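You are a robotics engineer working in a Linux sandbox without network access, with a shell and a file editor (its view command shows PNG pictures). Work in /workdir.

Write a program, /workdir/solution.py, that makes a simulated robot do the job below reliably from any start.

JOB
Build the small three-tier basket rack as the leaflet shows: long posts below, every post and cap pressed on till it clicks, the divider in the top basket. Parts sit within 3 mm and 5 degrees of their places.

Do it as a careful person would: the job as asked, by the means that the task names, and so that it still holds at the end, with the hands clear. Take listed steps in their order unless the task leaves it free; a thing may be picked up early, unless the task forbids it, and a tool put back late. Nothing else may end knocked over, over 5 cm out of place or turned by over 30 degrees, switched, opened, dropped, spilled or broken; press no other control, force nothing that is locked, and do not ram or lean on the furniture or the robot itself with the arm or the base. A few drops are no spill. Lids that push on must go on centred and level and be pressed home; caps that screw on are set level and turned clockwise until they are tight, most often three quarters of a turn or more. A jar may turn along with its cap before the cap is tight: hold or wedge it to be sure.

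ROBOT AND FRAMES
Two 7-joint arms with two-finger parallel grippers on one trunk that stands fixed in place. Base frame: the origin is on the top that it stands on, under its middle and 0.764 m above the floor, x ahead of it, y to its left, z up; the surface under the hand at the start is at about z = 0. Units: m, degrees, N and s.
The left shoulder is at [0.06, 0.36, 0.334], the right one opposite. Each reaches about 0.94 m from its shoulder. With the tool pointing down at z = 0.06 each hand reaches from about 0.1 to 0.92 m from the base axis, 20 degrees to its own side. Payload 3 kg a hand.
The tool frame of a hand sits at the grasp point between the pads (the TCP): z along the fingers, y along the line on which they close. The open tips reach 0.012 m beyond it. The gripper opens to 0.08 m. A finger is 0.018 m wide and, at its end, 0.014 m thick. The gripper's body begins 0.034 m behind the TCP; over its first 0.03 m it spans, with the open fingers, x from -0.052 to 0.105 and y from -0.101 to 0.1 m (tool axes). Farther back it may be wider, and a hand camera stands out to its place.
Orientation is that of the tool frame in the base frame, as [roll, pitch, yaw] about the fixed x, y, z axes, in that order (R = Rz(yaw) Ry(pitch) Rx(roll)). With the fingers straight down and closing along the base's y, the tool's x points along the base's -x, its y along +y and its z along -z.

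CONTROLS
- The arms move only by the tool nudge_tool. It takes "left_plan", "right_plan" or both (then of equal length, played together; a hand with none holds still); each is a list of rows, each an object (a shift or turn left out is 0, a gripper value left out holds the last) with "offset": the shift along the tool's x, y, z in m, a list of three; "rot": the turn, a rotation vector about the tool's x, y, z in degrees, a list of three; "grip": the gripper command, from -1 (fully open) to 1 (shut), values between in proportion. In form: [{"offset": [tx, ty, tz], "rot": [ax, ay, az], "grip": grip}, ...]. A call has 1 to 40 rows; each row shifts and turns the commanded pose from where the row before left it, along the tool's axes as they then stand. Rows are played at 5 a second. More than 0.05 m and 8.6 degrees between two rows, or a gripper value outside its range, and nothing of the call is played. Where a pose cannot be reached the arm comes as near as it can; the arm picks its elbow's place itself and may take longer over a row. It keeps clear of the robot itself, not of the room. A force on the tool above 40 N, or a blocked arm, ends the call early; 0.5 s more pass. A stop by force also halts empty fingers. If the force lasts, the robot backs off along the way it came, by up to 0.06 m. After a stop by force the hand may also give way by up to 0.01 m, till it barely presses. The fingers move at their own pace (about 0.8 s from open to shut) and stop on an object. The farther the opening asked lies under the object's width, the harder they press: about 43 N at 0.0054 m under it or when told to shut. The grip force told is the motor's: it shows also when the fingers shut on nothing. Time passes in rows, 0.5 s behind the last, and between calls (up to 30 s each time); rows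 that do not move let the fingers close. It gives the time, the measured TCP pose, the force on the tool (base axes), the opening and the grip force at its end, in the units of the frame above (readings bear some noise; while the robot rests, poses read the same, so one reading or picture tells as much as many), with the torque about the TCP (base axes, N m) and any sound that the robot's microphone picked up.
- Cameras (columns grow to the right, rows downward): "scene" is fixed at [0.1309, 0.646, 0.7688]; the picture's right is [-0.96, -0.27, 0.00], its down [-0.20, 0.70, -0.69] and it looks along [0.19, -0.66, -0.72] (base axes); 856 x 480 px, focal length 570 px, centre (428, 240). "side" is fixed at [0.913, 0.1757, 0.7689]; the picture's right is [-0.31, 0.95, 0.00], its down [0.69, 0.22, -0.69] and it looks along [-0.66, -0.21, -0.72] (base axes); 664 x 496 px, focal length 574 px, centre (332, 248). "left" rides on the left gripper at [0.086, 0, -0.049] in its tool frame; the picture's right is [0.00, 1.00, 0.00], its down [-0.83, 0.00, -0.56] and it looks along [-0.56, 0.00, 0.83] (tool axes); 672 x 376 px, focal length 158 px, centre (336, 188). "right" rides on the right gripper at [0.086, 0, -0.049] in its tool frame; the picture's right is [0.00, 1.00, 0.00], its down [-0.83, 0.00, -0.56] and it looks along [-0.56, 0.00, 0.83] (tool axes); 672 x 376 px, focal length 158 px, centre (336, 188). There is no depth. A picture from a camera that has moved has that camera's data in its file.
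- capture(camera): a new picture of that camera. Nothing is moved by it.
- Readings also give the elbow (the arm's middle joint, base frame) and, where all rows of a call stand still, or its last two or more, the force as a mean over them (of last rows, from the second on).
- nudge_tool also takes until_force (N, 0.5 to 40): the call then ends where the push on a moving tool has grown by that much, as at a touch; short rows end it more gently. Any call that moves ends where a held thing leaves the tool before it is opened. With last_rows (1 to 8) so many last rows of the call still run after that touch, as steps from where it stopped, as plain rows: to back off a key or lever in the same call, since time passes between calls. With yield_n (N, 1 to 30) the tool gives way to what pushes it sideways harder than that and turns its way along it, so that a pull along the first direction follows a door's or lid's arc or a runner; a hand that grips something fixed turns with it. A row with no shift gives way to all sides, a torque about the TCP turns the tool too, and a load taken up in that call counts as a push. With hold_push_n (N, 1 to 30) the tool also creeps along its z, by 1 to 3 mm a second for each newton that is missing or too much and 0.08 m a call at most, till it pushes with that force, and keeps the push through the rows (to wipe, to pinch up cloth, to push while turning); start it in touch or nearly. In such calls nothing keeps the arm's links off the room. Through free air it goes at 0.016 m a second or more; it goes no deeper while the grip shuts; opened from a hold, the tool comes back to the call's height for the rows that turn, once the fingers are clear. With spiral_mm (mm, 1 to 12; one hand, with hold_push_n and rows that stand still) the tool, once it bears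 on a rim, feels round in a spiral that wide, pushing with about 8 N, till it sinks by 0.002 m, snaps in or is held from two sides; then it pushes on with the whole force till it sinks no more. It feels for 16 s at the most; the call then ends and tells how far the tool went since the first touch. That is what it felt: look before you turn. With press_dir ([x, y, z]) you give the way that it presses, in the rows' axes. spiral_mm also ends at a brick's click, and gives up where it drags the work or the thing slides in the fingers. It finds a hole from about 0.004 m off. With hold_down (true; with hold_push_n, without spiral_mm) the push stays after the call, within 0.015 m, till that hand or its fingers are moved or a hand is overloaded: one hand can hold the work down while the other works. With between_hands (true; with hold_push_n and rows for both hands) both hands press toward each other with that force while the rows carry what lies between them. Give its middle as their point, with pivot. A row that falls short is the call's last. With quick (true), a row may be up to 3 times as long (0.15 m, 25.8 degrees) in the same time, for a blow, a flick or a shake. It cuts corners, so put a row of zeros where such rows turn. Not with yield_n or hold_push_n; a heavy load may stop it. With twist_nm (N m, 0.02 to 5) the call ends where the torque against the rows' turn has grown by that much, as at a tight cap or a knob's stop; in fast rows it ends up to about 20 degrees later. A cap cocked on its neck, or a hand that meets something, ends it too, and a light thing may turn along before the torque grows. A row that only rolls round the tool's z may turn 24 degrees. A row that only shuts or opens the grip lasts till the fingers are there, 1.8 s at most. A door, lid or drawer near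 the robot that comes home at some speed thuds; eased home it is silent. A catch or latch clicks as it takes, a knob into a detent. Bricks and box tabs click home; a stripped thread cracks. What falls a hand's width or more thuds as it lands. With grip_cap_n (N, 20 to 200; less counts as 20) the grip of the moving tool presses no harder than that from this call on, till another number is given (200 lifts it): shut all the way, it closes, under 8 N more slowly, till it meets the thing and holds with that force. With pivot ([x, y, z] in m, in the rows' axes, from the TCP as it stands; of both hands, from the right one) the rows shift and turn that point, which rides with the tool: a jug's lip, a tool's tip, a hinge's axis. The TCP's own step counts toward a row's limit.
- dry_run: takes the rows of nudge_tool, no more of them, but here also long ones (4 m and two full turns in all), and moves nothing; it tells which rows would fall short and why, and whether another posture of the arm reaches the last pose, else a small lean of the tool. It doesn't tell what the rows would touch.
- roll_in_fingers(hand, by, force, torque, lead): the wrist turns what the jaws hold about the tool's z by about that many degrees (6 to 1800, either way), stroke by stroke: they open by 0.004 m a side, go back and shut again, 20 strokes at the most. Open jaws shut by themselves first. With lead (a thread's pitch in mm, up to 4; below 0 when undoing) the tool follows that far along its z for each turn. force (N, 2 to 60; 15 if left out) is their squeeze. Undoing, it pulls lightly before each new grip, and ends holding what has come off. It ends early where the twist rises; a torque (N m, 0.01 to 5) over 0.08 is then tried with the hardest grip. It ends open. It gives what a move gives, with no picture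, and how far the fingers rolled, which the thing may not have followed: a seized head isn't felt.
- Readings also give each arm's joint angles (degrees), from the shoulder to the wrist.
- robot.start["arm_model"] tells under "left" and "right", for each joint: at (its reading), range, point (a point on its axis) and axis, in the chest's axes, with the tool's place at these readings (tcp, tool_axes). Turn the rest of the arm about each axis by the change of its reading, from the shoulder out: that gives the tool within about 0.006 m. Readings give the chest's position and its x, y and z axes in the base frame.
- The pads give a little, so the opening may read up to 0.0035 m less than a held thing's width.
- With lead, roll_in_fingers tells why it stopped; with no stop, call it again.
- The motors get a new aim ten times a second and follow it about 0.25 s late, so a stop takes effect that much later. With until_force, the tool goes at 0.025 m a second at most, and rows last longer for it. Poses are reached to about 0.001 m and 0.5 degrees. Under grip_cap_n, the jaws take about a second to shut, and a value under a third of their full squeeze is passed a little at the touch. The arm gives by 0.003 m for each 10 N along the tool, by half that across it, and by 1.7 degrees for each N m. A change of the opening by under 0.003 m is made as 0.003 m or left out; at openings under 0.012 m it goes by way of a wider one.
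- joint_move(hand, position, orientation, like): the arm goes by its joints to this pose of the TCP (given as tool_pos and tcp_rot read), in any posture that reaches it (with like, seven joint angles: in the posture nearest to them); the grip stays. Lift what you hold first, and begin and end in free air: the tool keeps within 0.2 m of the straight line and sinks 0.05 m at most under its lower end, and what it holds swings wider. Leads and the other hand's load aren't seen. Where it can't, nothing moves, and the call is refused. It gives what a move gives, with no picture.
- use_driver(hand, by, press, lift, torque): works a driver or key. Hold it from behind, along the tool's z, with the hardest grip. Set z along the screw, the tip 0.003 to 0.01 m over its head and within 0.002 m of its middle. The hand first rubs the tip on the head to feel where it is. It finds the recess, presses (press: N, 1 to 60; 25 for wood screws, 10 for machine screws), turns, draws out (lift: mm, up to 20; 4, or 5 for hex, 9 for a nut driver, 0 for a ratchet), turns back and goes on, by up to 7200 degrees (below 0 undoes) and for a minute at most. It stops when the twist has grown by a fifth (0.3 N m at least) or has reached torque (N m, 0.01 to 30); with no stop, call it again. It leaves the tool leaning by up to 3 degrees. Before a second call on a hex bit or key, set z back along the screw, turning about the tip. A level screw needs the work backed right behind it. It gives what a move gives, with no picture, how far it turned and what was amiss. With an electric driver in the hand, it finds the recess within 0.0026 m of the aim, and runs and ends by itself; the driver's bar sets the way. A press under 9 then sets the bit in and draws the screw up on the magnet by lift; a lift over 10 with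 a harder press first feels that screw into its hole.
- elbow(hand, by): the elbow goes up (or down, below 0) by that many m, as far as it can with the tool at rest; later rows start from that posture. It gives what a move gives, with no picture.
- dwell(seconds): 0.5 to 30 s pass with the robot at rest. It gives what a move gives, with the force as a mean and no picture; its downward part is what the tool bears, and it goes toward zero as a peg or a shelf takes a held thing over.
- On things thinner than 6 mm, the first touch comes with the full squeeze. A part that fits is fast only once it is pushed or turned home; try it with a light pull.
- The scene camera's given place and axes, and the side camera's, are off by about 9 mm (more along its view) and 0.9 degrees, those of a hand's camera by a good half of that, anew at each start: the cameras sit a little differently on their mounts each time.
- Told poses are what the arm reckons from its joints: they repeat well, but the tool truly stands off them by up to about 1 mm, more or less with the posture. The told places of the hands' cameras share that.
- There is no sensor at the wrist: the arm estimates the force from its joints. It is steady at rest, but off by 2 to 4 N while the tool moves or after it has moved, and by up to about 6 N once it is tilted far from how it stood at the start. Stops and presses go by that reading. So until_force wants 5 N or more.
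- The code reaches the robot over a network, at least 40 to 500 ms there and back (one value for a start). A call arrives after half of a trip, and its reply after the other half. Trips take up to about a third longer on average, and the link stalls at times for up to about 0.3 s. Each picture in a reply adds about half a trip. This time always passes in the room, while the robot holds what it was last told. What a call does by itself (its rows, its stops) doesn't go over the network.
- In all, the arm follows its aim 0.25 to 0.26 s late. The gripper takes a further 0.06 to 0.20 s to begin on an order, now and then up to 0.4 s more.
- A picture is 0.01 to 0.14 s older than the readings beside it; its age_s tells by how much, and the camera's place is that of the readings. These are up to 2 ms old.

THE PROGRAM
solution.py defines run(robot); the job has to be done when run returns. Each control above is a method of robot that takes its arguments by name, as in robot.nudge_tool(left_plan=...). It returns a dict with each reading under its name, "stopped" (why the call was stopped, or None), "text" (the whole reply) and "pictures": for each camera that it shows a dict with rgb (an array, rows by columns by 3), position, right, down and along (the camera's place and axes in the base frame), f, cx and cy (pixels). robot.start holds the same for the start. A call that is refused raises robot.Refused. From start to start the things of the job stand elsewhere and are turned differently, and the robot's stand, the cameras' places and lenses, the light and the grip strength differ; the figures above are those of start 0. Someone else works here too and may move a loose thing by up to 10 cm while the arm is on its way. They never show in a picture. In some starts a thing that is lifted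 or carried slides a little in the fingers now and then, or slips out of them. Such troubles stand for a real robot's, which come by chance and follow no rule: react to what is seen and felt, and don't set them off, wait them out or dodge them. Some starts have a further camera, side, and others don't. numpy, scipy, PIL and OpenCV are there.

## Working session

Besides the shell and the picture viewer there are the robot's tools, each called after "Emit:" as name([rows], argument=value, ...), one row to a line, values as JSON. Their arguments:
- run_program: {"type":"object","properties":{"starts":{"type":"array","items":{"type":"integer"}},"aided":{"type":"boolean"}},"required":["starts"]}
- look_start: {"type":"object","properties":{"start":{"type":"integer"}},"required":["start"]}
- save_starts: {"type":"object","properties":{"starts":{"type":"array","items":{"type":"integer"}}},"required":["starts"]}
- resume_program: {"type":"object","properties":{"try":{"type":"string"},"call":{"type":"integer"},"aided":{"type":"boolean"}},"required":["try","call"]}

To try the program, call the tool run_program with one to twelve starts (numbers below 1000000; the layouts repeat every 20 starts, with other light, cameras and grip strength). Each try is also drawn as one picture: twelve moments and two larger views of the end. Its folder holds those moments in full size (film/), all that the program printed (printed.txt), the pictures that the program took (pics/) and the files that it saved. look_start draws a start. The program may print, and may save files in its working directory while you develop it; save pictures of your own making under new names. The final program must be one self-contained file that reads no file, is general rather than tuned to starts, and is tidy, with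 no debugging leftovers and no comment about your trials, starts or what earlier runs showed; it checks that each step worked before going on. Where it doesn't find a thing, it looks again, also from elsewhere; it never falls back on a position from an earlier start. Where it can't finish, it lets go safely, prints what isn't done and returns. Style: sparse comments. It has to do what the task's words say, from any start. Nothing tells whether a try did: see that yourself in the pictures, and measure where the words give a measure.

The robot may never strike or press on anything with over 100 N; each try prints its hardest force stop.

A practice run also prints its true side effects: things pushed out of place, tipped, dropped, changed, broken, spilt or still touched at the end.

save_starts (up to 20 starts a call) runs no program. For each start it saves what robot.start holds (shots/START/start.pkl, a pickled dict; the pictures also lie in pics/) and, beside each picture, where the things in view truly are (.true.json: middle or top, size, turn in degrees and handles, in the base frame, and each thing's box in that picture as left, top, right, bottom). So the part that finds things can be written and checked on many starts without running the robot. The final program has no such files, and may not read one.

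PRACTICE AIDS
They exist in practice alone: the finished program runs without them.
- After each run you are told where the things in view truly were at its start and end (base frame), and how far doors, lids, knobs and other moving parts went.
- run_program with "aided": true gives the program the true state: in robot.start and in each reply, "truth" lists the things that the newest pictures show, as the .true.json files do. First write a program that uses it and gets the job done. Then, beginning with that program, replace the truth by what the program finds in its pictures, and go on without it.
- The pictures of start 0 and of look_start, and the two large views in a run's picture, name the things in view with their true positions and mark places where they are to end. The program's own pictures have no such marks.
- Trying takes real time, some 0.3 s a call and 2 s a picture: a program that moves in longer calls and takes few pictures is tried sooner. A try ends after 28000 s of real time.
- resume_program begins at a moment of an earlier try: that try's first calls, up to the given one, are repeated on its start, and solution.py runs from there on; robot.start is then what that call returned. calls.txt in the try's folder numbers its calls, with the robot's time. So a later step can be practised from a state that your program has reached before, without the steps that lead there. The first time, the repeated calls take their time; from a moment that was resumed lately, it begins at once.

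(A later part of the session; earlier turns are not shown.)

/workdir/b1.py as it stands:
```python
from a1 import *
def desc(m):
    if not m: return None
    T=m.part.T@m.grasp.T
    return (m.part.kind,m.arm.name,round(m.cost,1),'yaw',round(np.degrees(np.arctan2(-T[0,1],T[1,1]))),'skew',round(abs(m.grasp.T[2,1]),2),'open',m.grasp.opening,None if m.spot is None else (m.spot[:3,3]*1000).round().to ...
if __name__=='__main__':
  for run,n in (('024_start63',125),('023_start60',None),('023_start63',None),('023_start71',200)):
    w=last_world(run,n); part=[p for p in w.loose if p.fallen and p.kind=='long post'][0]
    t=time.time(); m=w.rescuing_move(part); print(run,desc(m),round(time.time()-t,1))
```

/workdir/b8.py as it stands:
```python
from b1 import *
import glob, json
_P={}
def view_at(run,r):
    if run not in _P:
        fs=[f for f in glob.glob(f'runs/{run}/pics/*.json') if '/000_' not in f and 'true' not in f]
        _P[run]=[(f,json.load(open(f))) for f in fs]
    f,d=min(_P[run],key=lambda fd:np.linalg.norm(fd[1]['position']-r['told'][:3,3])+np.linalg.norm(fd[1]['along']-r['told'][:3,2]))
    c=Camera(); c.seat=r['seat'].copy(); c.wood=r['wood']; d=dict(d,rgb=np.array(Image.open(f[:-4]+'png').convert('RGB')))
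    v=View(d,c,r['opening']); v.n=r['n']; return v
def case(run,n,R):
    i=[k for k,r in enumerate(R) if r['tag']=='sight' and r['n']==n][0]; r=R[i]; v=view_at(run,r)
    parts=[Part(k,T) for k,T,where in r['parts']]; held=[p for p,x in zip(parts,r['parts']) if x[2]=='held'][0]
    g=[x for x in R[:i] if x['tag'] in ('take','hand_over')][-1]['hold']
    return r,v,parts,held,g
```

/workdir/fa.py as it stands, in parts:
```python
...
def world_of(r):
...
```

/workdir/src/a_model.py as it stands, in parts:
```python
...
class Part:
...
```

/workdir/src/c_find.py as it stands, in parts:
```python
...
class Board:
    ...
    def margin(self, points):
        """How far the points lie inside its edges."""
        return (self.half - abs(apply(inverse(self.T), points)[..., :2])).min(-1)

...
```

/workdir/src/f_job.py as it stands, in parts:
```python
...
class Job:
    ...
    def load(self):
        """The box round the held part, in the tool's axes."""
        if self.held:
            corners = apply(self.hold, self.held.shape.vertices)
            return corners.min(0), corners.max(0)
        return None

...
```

```bash
cd /workdir; cat > b18.py <<'EOF'
from b8 import *
N={'long post':'long post','short post':'short post','cap':'post cap','basket':'small basket','divider':'basket divider'}
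for d in sorted(glob.glob('runs/02[2-6]_*')):
    run=d.split('/')[-1]
    try: R=load(run)
    except Exception: continue
    for i,r in enumerate(R):
        if r['tag']=='back_off' and i and any(x=='held' for k,T,x in R[i-1]['parts']) and not any(x=='held' for k,T,x in r['parts']):
            kind=[k for k,T,x in R[i-1]['parts'] if x=='held'][0]
            if kind in ('basket','divider'): continue
            a=[a for a in R[i-1]['arms'] if a['name']==r['arm']][0]['aim']
            known=[Part(k,T).middle for k,T,x in r['parts'] if k==kind]
            nxt=[x for x in R[i:] if x['tag'].startswith('survey')][:1]
            c=None
            for x in R[i+1:]:
                for t in x['truth'] or []:
                    if t['name']==N[kind] and min(np.linalg.norm(t['centre']-m) for m in known)>0.015: c=np.array(t['centre'])
                if c is not None or x['tag'].startswith('survey'): break
            w=world_of(r)
            print(run[:3],run[9:],kind[0],(a[:3,3]*1000).round().astype(int),'->',None if c is None else ((c*1000).astype(int).tolist(),'d',int(1000*np.linalg.norm((c-a[:3,3])[:2])),'margin',int(1000*w.board.margin(c))))
EOF
python3 b18.py 0 | tr -d "'(),[]" | awk '{printf "%s%s", $0, (NR%2? " || ":"\n")}'
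```

```text
022 0 c 454  32 145 -> 447 6 20 d 27 margin 67 || 022 0 c 448   6  61 -> 485 26 20 d 41 margin 29
022 0 l 299  91 200 -> 346 183 17 d 103 margin 167 || 022 1 c 465  27 146 -> 453 31 20 d 13 margin 57
022 1 l 349  43 201 -> 320 53 60 d 30 margin 146 || 022 1 l 254  97 224 -> 211 178 17 d 91 margin 36
022 10 c 439 120  54 -> 442 118 20 d 3 margin 71 || 022 10 l 261 335 199 -> 260 335 60 d 1 margin 62
022 11 c 451 153 148 -> 446 132 20 d 22 margin 69 || 022 11 l 367 -59 163 -> 385 8 17 d 69 margin 130
022 2 c 426 -41 138 -> 423 12 20 d 52 margin 82 || 022 2 l 293  91 201 -> 263 165 60 d 79 margin 90
022 2 l 305  84 224 -> 299 46 26 d 38 margin 129 || 022 3 c 423 -67 151 -> 433 -71 20 d 10 margin 79
022 3 l 260 186 198 -> 260 185 60 d 0 margin 81 || 022 3 l 294 192 215 -> 346 170 17 d 56 margin 166
022 4 c 441  68 146 -> 429 43 20 d 27 margin 84 || 022 4 l 326  27 200 -> 302 41 26 d 27 margin 124
022 5 c 466  71 142 -> 469 44 20 d 26 margin 44 || 022 5 l 260 186 199 -> 261 185 60 d 1 margin 83
022 5 l 330 151 230 -> 308 179 60 d 35 margin 130 || 022 6 c 405  25 143 -> 406 25 20 d 0 margin 106
022 6 l 259 184 199 -> 260 185 60 d 1 margin 84 || 022 6 l 317 163 225 -> 297 191 60 d 34 margin 121
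022 7 c 412 -60 147 -> 402 -75 20 d 18 margin 107 || 022 7 l 360  27 198 -> 391 157 20 d 133 margin 116
022 7 l 254 203 241 -> 254 204 60 d 0 margin 83 || 022 8 c 480  99 140 -> 451 31 18 d 74 margin 60
022 9 c  386 -122  151 -> 392 -123 20 d 5 margin 120 || 022 9 l 338  -4 198 -> 326 -14 26 d 16 margin 147
023 60 c 446  -7 147 -> 393 -48 20 d 67 margin 119 || 023 60 l 364 -67 199 -> 283 15 26 d 114 margin 107
023 60 l 256 135 240 -> 256 166 60 d 30 margin 80 || 023 60 l 257 134 248 -> 312 175 17 d 68 margin 136
023 61 c 455  30 146 -> 453 33 20 d 3 margin 57 || 023 61 l 335  51 199 -> 312 70 60 d 30 margin 138
023 61 l 258 161 198 -> 258 161 60 d 0 margin 83 || 023 61 l 293 -82 248 -> 291 -179 17 d 96 margin 118
023 62 c 414  38 140 -> 417 39 20 d 3 margin 88 || 023 62 l 257 185 199 -> 257 186 60 d 0 margin 83
023 62 l 306  83 223 -> 314 165 17 d 82 margin 141 || 023 62 l 261 335 249 -> 260 336 60 d 1 margin 62
023 63 c 422 -67 151 -> 491 -93 18 d 73 margin 21 || 023 63 l 366 -66 200 -> 313 -15 26 d 73 margin 134
023 63 l 261 285 388 -> 261 285 60 d 0 margin 82 || 023 63 l 258 236 249 -> 221 203 17 d 49 margin 42
023 64 c 340 300  54 -> 343 301 20 d 3 margin 94 || 023 64 l 311  59 200 -> 331 178 17 d 120 margin 155
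023 64 l 256 197 424 -> 258 210 60 d 12 margin 82 || 023 64 l 259 336 248 -> 260 336 60 d 1 margin 59
023 65 c 471  21 139 -> 470 21 20 d 0 margin 44 || 023 65 l 338  -4 200 -> 300 10 26 d 40 margin 121
023 65 l 260 285 199 -> 260 285 60 d 0 margin 81 || 023 65 l 260 333 450 -> None
023 66 c 407  23 142 -> 409 27 20 d 3 margin 104 || 023 66 l 300  89 200 -> 271 159 60 d 75 margin 93
023 66 l 261 233 198 -> 260 236 60 d 2 margin 82 || 023 66 l 261 285 399 -> 302 312 38 d 49 margin 84
023 67 c 401 -79 145 -> 402 -79 20 d 0 margin 108 || 023 67 l 360  26 200 -> 308 83 17 d 77 margin 136
023 67 l  373 -139  246 -> 349 -69 69 d 74 margin 161 || 023 68 c 480 100  48 -> 450 68 20 d 43 margin 62
023 68 l 325  28 200 -> 295 43 26 d 33 margin 116 || 023 69 c  386 -124  151 -> 384 -124 20 d 2 margin 130
023 69 l 313  59 198 -> 279 140 60 d 88 margin 100 || 023 69 l 343 136 237 -> 319 165 60 d 37 margin 140
023 69 l 262 284 272 -> 260 286 60 d 2 margin 81 || 023 70 c 438 105 145 -> 433 70 20 d 35 margin 79
023 70 l 324  28 198 -> 300 86 69 d 62 margin 124 || 023 70 l 341 147 237 -> 316 187 60 d 47 margin 140
023 70 l 259 334 321 -> 260 335 60 d 1 margin 63 || 023 71 c 437 110 147 -> 436 111 20 d 0 margin 79
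023 71 l 354 -27 199 -> 284 3 26 d 76 margin 103 || 024 60 l 364 -66 198 -> 347 -25 69 d 44 margin 165
024 61 l 362  31 199 -> 362 32 112 d 0 margin 148 || 024 61 l 312  36 225 -> 305 61 60 d 25 margin 131
024 63 l 366 -66 198 -> 446 -86 17 d 82 margin 65 || 024 64 l 365 -67 198 -> 417 -182 21 d 126 margin 94
024 66 l 366 -67 199 -> 347 -16 69 d 54 margin 164 || 024 66 l 377  12 198 -> 431 -220 21 d 238 margin 80
024 67 l 361  25 199 -> 272 101 17 d 117 margin 100 || 024 67 l 236  41 232 -> 238 60 60 d 19 margin 65
024 68 l 343  -8 199 -> 319 67 69 d 78 margin 140 || 024 68 l 304 210 423 -> None
025 72 s 364 104 234 -> 295 45 116 d 90 margin 119 || 025 72 s  254 -174  242 -> 255 -175 50 d 1 margin 79
025 73 l 335  42 199 -> 283 106 17 d 82 margin 106 || 025 73 l 259 147 199 -> 259 146 60 d 1 margin 83
025 75 s  252 -194  179 -> 252 -192 50 d 2 margin 84 || 025 75 s 359 -65 234 -> 302 -130 50 d 86 margin 133
025 75 c 361 122 260 -> 463 119 18 d 102 margin 44 || 025 78 c 366 -16 263 -> 372 -41 20 d 25 margin 139
025 79 l 332 147 232 -> 309 175 60 d 35 margin 133 || 025 79 s  260 -144  219 -> 260 -145 50 d 0 margin 84
025 79 c 305 237 179 -> 307 293 18 d 56 margin 104 || 025 79 c 302 300 302 -> 287 334 18 d 37 margin 63
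025 80 s  260 -294  178 -> 260 -294 50 d 0 margin 64 || 025 80 c 306 218 214 -> 307 217 20 d 1 margin 128
025 81 s  255 -368  284 -> 255 -369 50 d 1 margin 63 || 025 82 c 434  76 140 -> 503 80 18 d 68 margin 3
025 82 c  288 -276  215 -> 286 -275 20 d 2 margin 84 || 026 84 l 260 284 200 -> 259 285 60 d 1 margin 81
026 90 s  257 -218  219 -> -145 -658 -756 d 596 margin -320 || 026 94 c 435 186 245 -> 399 118 18 d 76 margin 111
```

```bash
cd /workdir && wc -l src/*.py && cat mk.sh && cat src/a_model.py
```

```text
   218 src/a_model.py
   240 src/b_vision.py
   286 src/c_find.py
   225 src/d_arm.py
   554 src/e_plan.py
   611 src/f_job.py
  2134 total
#!/bin/sh
cd /workdir; cat src/*.py tail.py $@ > solution.py; python3 -m py_compile solution.py && echo built
"""Builds the three-tier basket rack: posts, baskets, caps and divider, guided by the hand cameras."""
from collections import Counter, namedtuple
from itertools import product

import cv2
import numpy as np
from scipy import ndimage, optimize
from scipy.spatial import ConvexHull, cKDTree
from scipy.spatial.transform import Rotation

# Sizes of the parts (m). A basket's origin is the middle of its rim's top, x along its length;
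# the others have theirs in the middle of their foot.
BOARD_Z = 0.009
RIM = (0.100, 0.068)
MOUTH = (0.0914, 0.0595, 0.0324)
CORNERS = [(x, y) for x in (-0.087, 0.087) for y in (-0.055, 0.055)]
BASKET_HEIGHT, FOOTED_HEIGHT, BOSS, FLOOR = 0.046, 0.051, 0.012, 0.0025
WALL_SLOPE, DIVIDER_HEIGHT = 11.0, 0.040
PEG, SPIGOT, PEG_RADIUS, CHAMFER = 0.012, 0.024, 0.0048, 0.0015
LENGTH = {'long post': 0.102, 'short post': 0.082, 'cap': 0.022, 'divider': 0.052}
RADIUS = {'long post': 0.008, 'short post': 0.008, 'cap': 0.0095}
ROUND = tuple(RADIUS)
KIT = {'footed basket': 1, 'basket': 2, 'long post': 4, 'short post': 4, 'cap': 4, 'divider': 1}
UP = np.array([0.0, 0.0, 1.0])


class Trouble(Exception):
    """A step did not work out; the job looks again and goes on from what it finds."""


def turn(axis, degrees):
    return Rotation.from_euler(axis, degrees, degrees=True).as_matrix()


def pose(position=(0, 0, 0), rotation=np.eye(3)):
    T = np.eye(4)
    T[:3, :3], T[:3, 3] = rotation, position
    return T


def inverse(T):
    return np.linalg.inv(T)


def apply(T, points):
    return np.asarray(points) @ T[:3, :3].T + T[:3, 3]


def shifted(T, by):
    return pose(T[:3, 3] + by, T[:3, :3])


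def raised(T, by):
    return shifted(T, UP * by)


def difference(A, B):
    """Shift and rotation vector (rad) that take B to A."""
    return np.r_[A[:3, 3] - B[:3, 3], Rotation.from_matrix(A[:3, :3] @ B[:3, :3].T).as_rotvec()]


def displaced(T, step):
    return pose(T[:3, 3] + step[:3], Rotation.from_rotvec(step[3:]).as_matrix() @ T[:3, :3])


def lean(T):
    return np.degrees(np.arccos(np.clip(T[2, 2], -1, 1)))


def heading(T):
    return np.degrees(np.arctan2(T[1, 0], T[0, 0]))


def unit(v):
    return v / (np.linalg.norm(v, axis=-1, keepdims=True) + 1e-12)


def pointing(yaw, pitch=0.0, roll=0.0):
    """Tool axes: fingers down, then leant about the closing line (pitch) and across it (roll)."""
    return turn('z', yaw) @ turn('y', pitch) @ turn('x', roll) @ np.diag([-1.0, 1.0, -1.0])


def upright(tool, up=UP):
    """A frame at the tool with z along up and y along the closing line."""
    x = unit(np.cross(tool[:3, 1], up))
    return pose(tool[:3, 3], np.array([x, np.cross(up, x), up]).T)


class Solid:
    """A convex piece: its faces, and points along its edges with the two faces that meet there."""

    def __init__(self, vertices, spacing=0.002):
        vertices = np.asarray(vertices, float)
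        hull = ConvexHull(vertices)
        self.vertices = vertices[hull.vertices]
        self.faces = hull.equations[np.unique(hull.equations.round(5), axis=0, return_index=True)[1]]
        self.centre = (vertices.min(0) + vertices.max(0)) / 2
        self.radius = np.linalg.norm(vertices - self.centre, axis=1).max()
        rows = []
        for i, (corners, others) in enumerate(zip(hull.simplices, hull.neighbors)):
            for k, j in enumerate(others):
                first, second = hull.equations[i, :3], hull.equations[j, :3]
                if j > i and first @ second < 0.9999:
                    a, b = vertices[np.delete(corners, k)]
                    rows += [np.r_[p, step, first, second] for p, step in along(a, b, spacing)]
        self.edges = np.array(rows).reshape(-1, 4, 3)

    def entry(self, eye, rays):
        """How far along each ray it is entered (in ray lengths); inf for a miss."""
        out = np.full(len(rays), np.inf)
        near = np.linalg.norm(np.cross(unit(rays), self.centre - eye), axis=1) < self.radius
        if near.any():
            rate = rays[near] @ self.faces[:, :3].T
            t = -(self.faces[:, :3] @ eye + self.faces[:, 3]) / np.where(abs(rate) < 1e-12, 1e-12, rate)
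            enter, leave = np.where(rate < 0, t, 0).max(1), np.where(rate >= 0, t, np.inf).min(1)
            out[near] = np.where(enter < leave, enter, np.inf)
        return out


def along(a, b, spacing):
    n = int(np.ceil(np.linalg.norm(b - a) / spacing))
    return [(a + (b - a) * (i + 0.5) / n, (b - a) / n) for i in range(n)]


def lathe(profile, x=0.0, y=0.0, sides=32):
    angles = np.arange(sides) * 2 * np.pi / sides
    return [(x + r * np.cos(a), y + r * np.sin(a), z) for r, z in profile for a in angles]


def octagon(a, b, cut, z):
    half = [(a, b - cut), (a - cut, b), (cut - a, b), (-a, b - cut)]
    return [(s * x, s * y, z) for s in (1, -1) for x, y in half]


def box(low, high):
    return [(x, y, z) for x in (low[0], high[0]) for y in (low[1], high[1]) for z in (low[2], high[2])]


def pin(z, top, x=0.0, y=0.0):
    return Solid(lathe([(PEG_RADIUS, z), (PEG_RADIUS, top - 0.0015), (PEG_RADIUS - 0.0012, top)], x, y))


class Shape:
    def __init__(self, kind):
        self.pink = 'basket' in kind
        self.creases = np.zeros((0, 3, 3))
        if self.pink:
            rim = [(0.0101, 0.0), (0.0126, -0.002), (0.0126, -0.0072)]
            self.solids = [Solid([p for c in CORNERS for p in lathe(rim, *c)], 0.003),
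                           Solid(octagon(0.0945, 0.0622, 0.0338, -0.002)
                                 + octagon(0.0857, 0.0537, 0.027, -0.0454), 0.004)]
            if kind == 'footed basket':
                self.solids += [pin(0, PEG, *c) for c in CORNERS]
            mouth = np.array(octagon(*MOUTH, 0.0))
            self.creases = np.array([(*e, UP) for a, b in zip(mouth, np.roll(mouth, -1, 0))
                                     for e in along(a, b, 0.003)[1:-1]])
            self.height = FOOTED_HEIGHT if kind == 'footed basket' else BASKET_HEIGHT
        elif kind == 'cap':
            dome = [(RADIUS[kind] * np.cos(a), 0.0140 + 0.008 * np.sin(a)) for a in np.radians([0, 20, 40, 60, 80])]
            self.solids = [Solid(lathe([(RADIUS[kind], 0)] + dome, sides=24))]
        elif kind == 'divider':
            plate, tab = [(0.049, 0), (0.056, DIVIDER_HEIGHT)], [(0.017, DIVIDER_HEIGHT), (0.013, LENGTH[kind])]
            self.solids = [Solid([(s * x, y, z) for x, z in outline for s in (-1, 1) for y in (-0.0015, 0.0015)])
                           for outline in (plate, tab)]
        else:
            shoulder = LENGTH[kind] - SPIGOT
            self.solids = [Solid(lathe([(RADIUS[kind], 0), (RADIUS[kind], shoulder)])), pin(shoulder, LENGTH[kind])]
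        self.vertices = np.vstack([s.vertices for s in self.solids])
        skin = np.vstack([s.edges[:, 0] for s in self.solids] + [self.creases[:, 0], self.vertices])
        self.skin = skin[np.unique((skin / 0.004).round(), axis=0, return_index=True)[1]]


SHAPES = {kind: Shape(kind) for kind in KIT}


class Part:
    def __init__(self, kind, T):
        self.kind, self.shape, self.T = kind, SHAPES[kind], T
        self.clicked, self.presses, self.cleared_at, self.sightings = False, 0, None, []

    @property
    def middle(self):
        return apply(self.T, (self.shape.vertices.min(0) + self.shape.vertices.max(0)) / 2)

    @property
    def fallen(self):
        return not self.shape.pink and lean(self.T) > (25 if self.kind in ROUND else 60)

    @property
    def hulls(self):
        return [apply(self.T, solid.vertices) for solid in self.shape.solids]

    @property
    def span(self):
        z = apply(self.T, self.shape.vertices)[:, 2]
        return z.min(), z.max()

    def covers(self, points):
        """Whether the points lie over or under this basket."""
        return self.shape.pink & (abs(apply(inverse(self.T), points)[..., :2]) < RIM).all(-1)

    def contains(self, point):
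        return self.shape.pink and self.shape.solids[1].entry(apply(inverse(self.T), point), UP[None])[0] == 0


HAND = [((-0.020, -0.101, -0.060), (0.020, 0.101, -0.034)), ((-0.033, -0.104, -0.130), (0.033, 0.104, -0.058)),
        ((-0.053, -0.018, -0.086), (-0.025, 0.018, -0.043)), ((0.064, -0.022, -0.105), (0.114, 0.022, -0.046)),
        ((0.025, -0.008, -0.102), (0.070, 0.008, -0.068)), ((-0.045, -0.090, -0.160), (0.045, 0.045, -0.100))]
HAND_CORNERS = np.vstack([box(*b) for b in HAND])
TIPS = np.array(box((-0.0095, 0, -0.007), (0.0095, 0, 0.012)))


def finger_boxes(opening):
    h = opening / 2
    one = [((-0.0095, h, -0.007), (0.0095, h + 0.0145, 0.012)), ((-0.010, h + 0.009, -0.015), (0.010, h + 0.021, -0.007)),
           ((-0.013, h + 0.011, -0.036), (0.013, h + 0.027, -0.015))]
    return one + [((a[0], -b[1], a[2]), (b[0], -a[1], b[2])) for a, b in one]
```

```bash
cd /workdir && cat src/b_vision.py
```

```text
CAMERA = pose((0.086, 0, -0.049), turn('y', -34.2) @ turn('z', 90))
PALM_EDGE = (0.021, 0, -0.033)
SWELL = 0.5
HOLD_DOUBT = {'long post': (0.5, 0.5, 0.2, 0.3, 1.5, 0.01), 'short post': (0.5, 0.5, 0.2, 0.3, 1.5, 0.01),
              'cap': (0.2, 0.3, 1, 0.3, 1, 0.01), 'basket': (3, 1.5, 2, 3, 3, 1), 'divider': (1, 0.7, 1.5, 0.5, 3, 0.5),
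              'sideways': (1, 0.3, 1.5, 0.3, 3, 0.01)}


class Camera:
    """What is learnt about a hand camera: its true seat on the mount, and the board's colour in it."""

    def __init__(self):
        self.seat = np.eye(4)
        self.wood = (0.6, 0.26)


class View:
    def __init__(self, picture, camera, opening):
        u, _, vt = np.linalg.svd(np.array([picture['right'], picture['down'], picture['along']]).T)
        self.told = pose(picture['position'], u @ vt)
        self.tool = self.told @ inverse(CAMERA)
        self.camera = camera
        self.f, self.centre = picture['f'], np.array([picture['cx'], picture['cy']]) - 0.5
        self.rgb = picture['rgb'].astype(np.float32)
        logs = np.log(cv2.GaussianBlur(self.rgb, (0, 0), 0.6) + 3)
        self.warm, self.red = logs[..., 0] - logs[..., 2], logs[..., 0] - logs[..., 1]
        self.fingers = np.array([box(*b) for b in finger_boxes(opening)]).reshape(2, -1, 3)
        self.grade()

    @property
    def T(self):
        return self.told @ self.camera.seat

    def grade(self):
        """Rates each pixel as basket pink, as white plastic, as wood and as free of the hand."""
        warm, red = self.warm - self.camera.wood[0], self.red - self.camera.wood[1]
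        self.pink = np.clip((red - warm / 2 - 0.22) / 0.3, 0, 1)
        self.solid_pink = cv2.morphologyEx(self.pink, cv2.MORPH_CLOSE, np.ones((5, 5)))
        self.white = np.clip((-warm - 0.12) / 0.26, 0, 1) * np.clip(1 - self.pink * 2, 0, 1)
        self.white *= np.clip((self.rgb.mean(2) - 25) / 20, 0, 1) * np.clip((warm + 1.0) / 0.15, 0, 1)
        self.wood = np.exp(-(warm / 0.22) ** 4 - ((red - warm / 2) / 0.1) ** 4)
        self.free = self.uncovered([apply(self.tool, finger) for finger in self.fingers])
        self.free[int(self.project(apply(self.tool, PALM_EDGE))[0][1]):] = 0

    def uncovered(self, hulls, margin=1):
        mask = np.ones(self.warm.shape, np.float32)
        for hull in hulls:
            pixels, local = self.project(hull)
            pixels = pixels[local[:, 2] > 0.01]
            if len(pixels):
                cv2.fillConvexPoly(mask, cv2.convexHull(pixels.round().astype(np.int32)), 0)
        return cv2.erode(mask, np.ones((3, 3)), iterations=margin)

    def project(self, points):
        local = apply(inverse(self.T), points)
        depth = local[..., 2]
        pixels = local[..., :2] / np.maximum(depth, 1e-3)[..., None] * self.f + self.centre
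        return np.where(depth[..., None] > 0.01, pixels, -999.0), local

    @staticmethod
    def read(image, pixels, method=cv2.INTER_LINEAR):
        pixels = np.clip(pixels, -999, 9999).astype(np.float32)
        return cv2.remap(image, pixels[..., 0], pixels[..., 1], method)


def outline(view, part, scene):
    """The part's edges that the view should show: points, tangent-plane normals, weights, crease flags."""
    eye = apply(inverse(part.T), view.T[:3, 3])
    rows = []
    for index, solid in enumerate(part.shape.solids):
        point, step, first, second = solid.edges.transpose(1, 0, 2)
        a, b = ((point - eye) * first).sum(1), ((point - eye) * second).sum(1)
        normal = unit(first * abs(b)[:, None] + second * abs(a)[:, None])
        rows.append(np.c_[point, step, normal, np.full(len(a), index)][a * b < 0])
    point, step, facing = part.shape.creases.transpose(1, 0, 2)
    shows = (unit(eye - point) * facing).sum(1) > 0.25
    rows.append(np.c_[point, step, unit(np.cross(step, point - eye)), np.full(len(step), -1)][shows])
    rows = np.vstack(rows)
    owner, points, normals = rows[:, 9], apply(part.T, rows[:, :3]), rows[:, 6:9] @ part.T[:3, :3].T
    rays = points - view.T[:3, 3]
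    reach = np.linalg.norm(rays, axis=1)
    weights = np.linalg.norm(np.cross(rows[:, 3:6] @ part.T[:3, :3].T, unit(rays)), axis=1) / reach * view.f
    keep = view.read(view.free, view.project(points)[0][None])[0] > 0.9
    beside, middle = rays + normals * (2.0 * reach / view.f)[:, None], part.middle
    for other in [part] + [p for p in scene if p is not part]:
        local = inverse(other.T)
        eye = apply(local, view.T[:3, 3])
        if other is not part and other.contains(middle):
            ways = beside @ local[:3, :3].T
            crossing = eye[:2] - ways[:, :2] * eye[2] / ways[:, 2:]
            keep &= (eye[2] + ways[:, 2] > 0) | (abs(crossing) < MOUTH[:2]).all(1)
            continue
        for index, solid in enumerate(other.shape.solids):
            test = keep & (owner != index) & ((owner >= 0) | (index > 1)) if other is part else keep
            entry = solid.entry(eye, beside[test] @ local[:3, :3].T)
            blends = (other.shape.pink == part.shape.pink) & (owner[test] >= 0)
            keep[np.flatnonzero(test)[entry < np.where(blends, np.inf, 1.0)]] = False
    return points[keep], normals[keep], np.minimum(weights[keep], 3.0) / 3.0, owner[keep] < 0


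class Edges:
    """A part's edges in one view, each with the place where the picture shows it."""

    def __init__(self, view, part, scene, reach):
        self.view, self.part, self.swell = view, part, 0.0
        points, normals, self.expected, crease = outline(view, part, scene)
        self.points, self.outer = apply(inverse(part.T), points), ~crease
        self.normal = unit((normals @ view.T[:3, :3])[:, :2])
        self.found, self.weight = view.project(points)[0], np.zeros(len(points))
        if not len(points):
            return
        steps = np.arange(-reach - 2, reach + 2.01, 0.5)
        line = self.found[:, None] + self.normal[:, None] * steps[:, None]
        tangent = (self.normal[:, ::-1] * (1, -1))[:, None]
        colour = sum(view.read(view.rgb, line + tangent * k, cv2.INTER_CUBIC) for k in (-0.8, 0, 0.8)) / 3
        match = view.read(view.pink if part.shape.pink else view.white, line)
        inside, outside = match[:, :-8], match[:, 8:]
        # A change of brightness alone may be shading, so it counts for little at an outline.
        own = unit(colour[:, :-8])
        change = colour[:, 6:-2] - colour[:, 2:-6]
        change -= np.where(crease, 0.0, 0.75)[:, None, None] * own * (change * own).sum(2, keepdims=True)
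        strength = np.linalg.norm(change, axis=2) * 100 / (colour[:, 4:-4].mean(2) + 30)
        gate = np.clip(inside * 2, 0, 1) * np.clip(0.35 + 1.5 * (inside - outside), 0, 1)
        gate[crease] = np.minimum(inside, outside)[crease]
        peak = (strength[:, 1:-1] >= strength[:, :-2]) & (strength[:, 1:-1] > strength[:, 2:])
        sure = (gate * strength ** 2 / (strength ** 2 + 8.0 ** 2))[:, 1:-1] * peak
        best = (sure * np.exp(-0.5 * (steps[5:-5] / reach) ** 2)).argmax(1)
        i = np.arange(len(best))
        a, b, c = (strength[i, best + k] for k in range(3))
        offset = steps[best + 5] + np.clip(0.25 * (a - c) / np.minimum(a - 2 * b + c, -1e-6), -0.25, 0.25)
        self.found = self.found + self.normal * offset[:, None]
        self.weight = self.expected * sure[i, best] * np.where(crease, 0.6, 1.0)

    def errors(self):
        """Pixel errors, the edge points, and the errors' gradients by those points."""
        points = apply(self.part.T, self.points)
        pixels, local = self.view.project(points)
        depth = np.maximum(local[:, 2:], 0.01)
        gradient = np.c_[self.normal, -(self.normal * local[:, :2]).sum(1, keepdims=True) / depth] * self.view.f / depth
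        return ((pixels - self.found) * self.normal).sum(1), points, gradient @ self.view.T[:3, :3].T


class Body:
    """Parts that move as one in a fit, with the doubt in their pose (mm and degrees, about the given frame)."""

    def __init__(self, parts, doubt, frame=None, shown=None):
        self.parts, self.shown = parts, parts if shown is None else shown
        self.start = self.T = pose(parts[0].middle) if frame is None else frame
        scale = np.r_[np.full(3, 1e-3), np.full(3, np.pi / 180)] * doubt
        self.stiffness = np.kron(np.eye(2), self.T[:3, :3]).T / scale[:, None]

    def move(self, step):
        moved = displaced(self.T, step)
        for part in self.parts:
            part.T = moved @ inverse(self.T) @ part.T
        self.T = moved


def fit(bodies, views, scene, reaches=(5, 3, 2, 2), cameras=()):
    """Moves the bodies (and reseats the cameras) till their edges lie on those in the views."""
    size = 6 * (len(bodies) + len(cameras))
    seat_stiffness = np.diag(1 / np.array([0.006, 0.006, 0.012, 0.012, 0.012, 0.012]))
    for reach in reaches:
        edges = [(i, Edges(v, p, scene, reach)) for i, b in enumerate(bodies) for p in b.shown for v in views]
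        for width in (0.6 * reach, 0.35 * reach, 0.2 * reach):
            H, g = np.zeros((size, size)), np.zeros(size)
            priors = [(b.stiffness, difference(b.T, b.start)) for b in bodies]
            priors += [(seat_stiffness, difference(c.seat, np.eye(4))) for c in cameras]
            for i, (stiffness, strain) in enumerate(priors):
                H[6 * i:6 * i + 6, 6 * i:6 * i + 6] = stiffness.T @ stiffness
                g[6 * i:6 * i + 6] = stiffness.T @ stiffness @ strain
            for i, e in edges:
                error, points, gradient = e.errors()
                J = np.zeros((len(error), size))
                J[:, 6 * i:6 * i + 6] = np.c_[gradient, np.cross(points - bodies[i].T[:3, 3], gradient)]
                if e.view.camera in cameras:
                    k, axes = 6 * (len(bodies) + cameras.index(e.view.camera)), e.view.told[:3, :3]
                    J[:, k:k + 6] = -np.c_[gradient @ axes, np.cross(points - e.view.T[:3, 3], gradient) @ axes]
                weight = e.weight / (1 + ((error + e.swell * e.outer) / width) ** 2) / (0.22 * reach) ** 2
                # Blur swells an outline by an amount that depends on its background; that is fitted out.
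                outer = weight * e.outer
                firmness, pull = outer.sum() + SWELL ** -2, J.T @ outer
                e.swell = -(outer @ error) / firmness
                H += J.T @ (J * weight[:, None]) - np.outer(pull, pull) / firmness
                g += J.T @ (error * weight) + pull * e.swell
            step = -np.linalg.solve(H, g)
            for i, body in enumerate(bodies):
                body.move(step[6 * i:6 * i + 6])
            for i, camera in enumerate(cameras, len(bodies)):
                camera.seat = displaced(camera.seat, step[6 * i:6 * i + 6])


def support(parts, views, scene):
    """How much of the parts' outline the views confirm, and how much they should show (in 3 px lengths)."""
    seen = expected = 0.0
    for e in (Edges(view, part, scene, 2) for part in parts for view in views):
        good = np.clip(2.2 * e.weight, 0, e.expected) * np.exp(-(e.errors()[0] / 1.1) ** 4)
        seen, expected = seen + good[e.outer].sum(), expected + e.expected[e.outer].sum()
    return seen, expected


def share(parts, views, scene):
    seen, expected = support(parts, views, scene)
    return seen / (expected + 2.0)


def absent(parts, views, scene, least=0.35):
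    """Whether the views should show the parts, and do not."""
    seen, expected = support(parts, views, scene)
    return seen < least * (expected - 7)


def slide(view, post):
    """How far along itself a held post is off: its shoulder, in the hand's shadow, ends in a step to light."""
    front = unit(apply(inverse(post.T), view.T[:3, 3]) * (1, 1, 0)) * RADIUS[post.kind]
    shifts = np.arange(-0.012, 0.006, 0.0001)
    heights = (LENGTH[post.kind] - SPIGOT - CHAMFER + shifts)[:, None] * UP
    lines = np.array([turn('z', yaw) @ front + heights for yaw in range(-15, 16, 5)])
    light = np.log(view.read(view.rgb.mean(2), view.project(apply(post.T, lines))[0], cv2.INTER_CUBIC).mean(0) + 20)
    step = -ndimage.gaussian_filter1d(light, 5, order=1)
    return shifts[step.argmax()] if step.max() > 0.002 else 0.0


def fit_held(view, part, scene):
    """Measures a part in the fingers, where it may have slid or swung."""
    start, best = inverse(view.tool) @ part.T, (-1.0, part.T)
    sideways = not part.shape.pink and start[2, 2] > (-0.8 if part.kind in ROUND else -0.4)
    doubt, handicap, enough = (HOLD_DOUBT['sideways'], 0.04, 0.8) if sideways else (HOLD_DOUBT[part.kind], 0.25, 0.4)
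    for swing in (0,) if part.kind in ('cap', 'divider') else (0, -6, 6, -12, 12, -20, 20, -32, 32):
        part.T = view.tool @ pose(rotation=turn('y', swing)) @ start
        for _ in range(2):
            if 'post' in part.kind and not sideways:
                part.T = part.T @ pose(UP * slide(view, part))
            frame = view.tool if abs(start[1, 2]) > 0.9 else upright(view.tool, part.T[:3, 2])
            fit([Body([part], doubt, frame)], [view], scene, (8, 5, 3, 2))
        best = max(best, (share([part], [view], scene) - handicap * bool(swing), part.T), key=lambda b: b[0])
        if best[0] > enough and not swing:
            break
    part.T = best[1]
```

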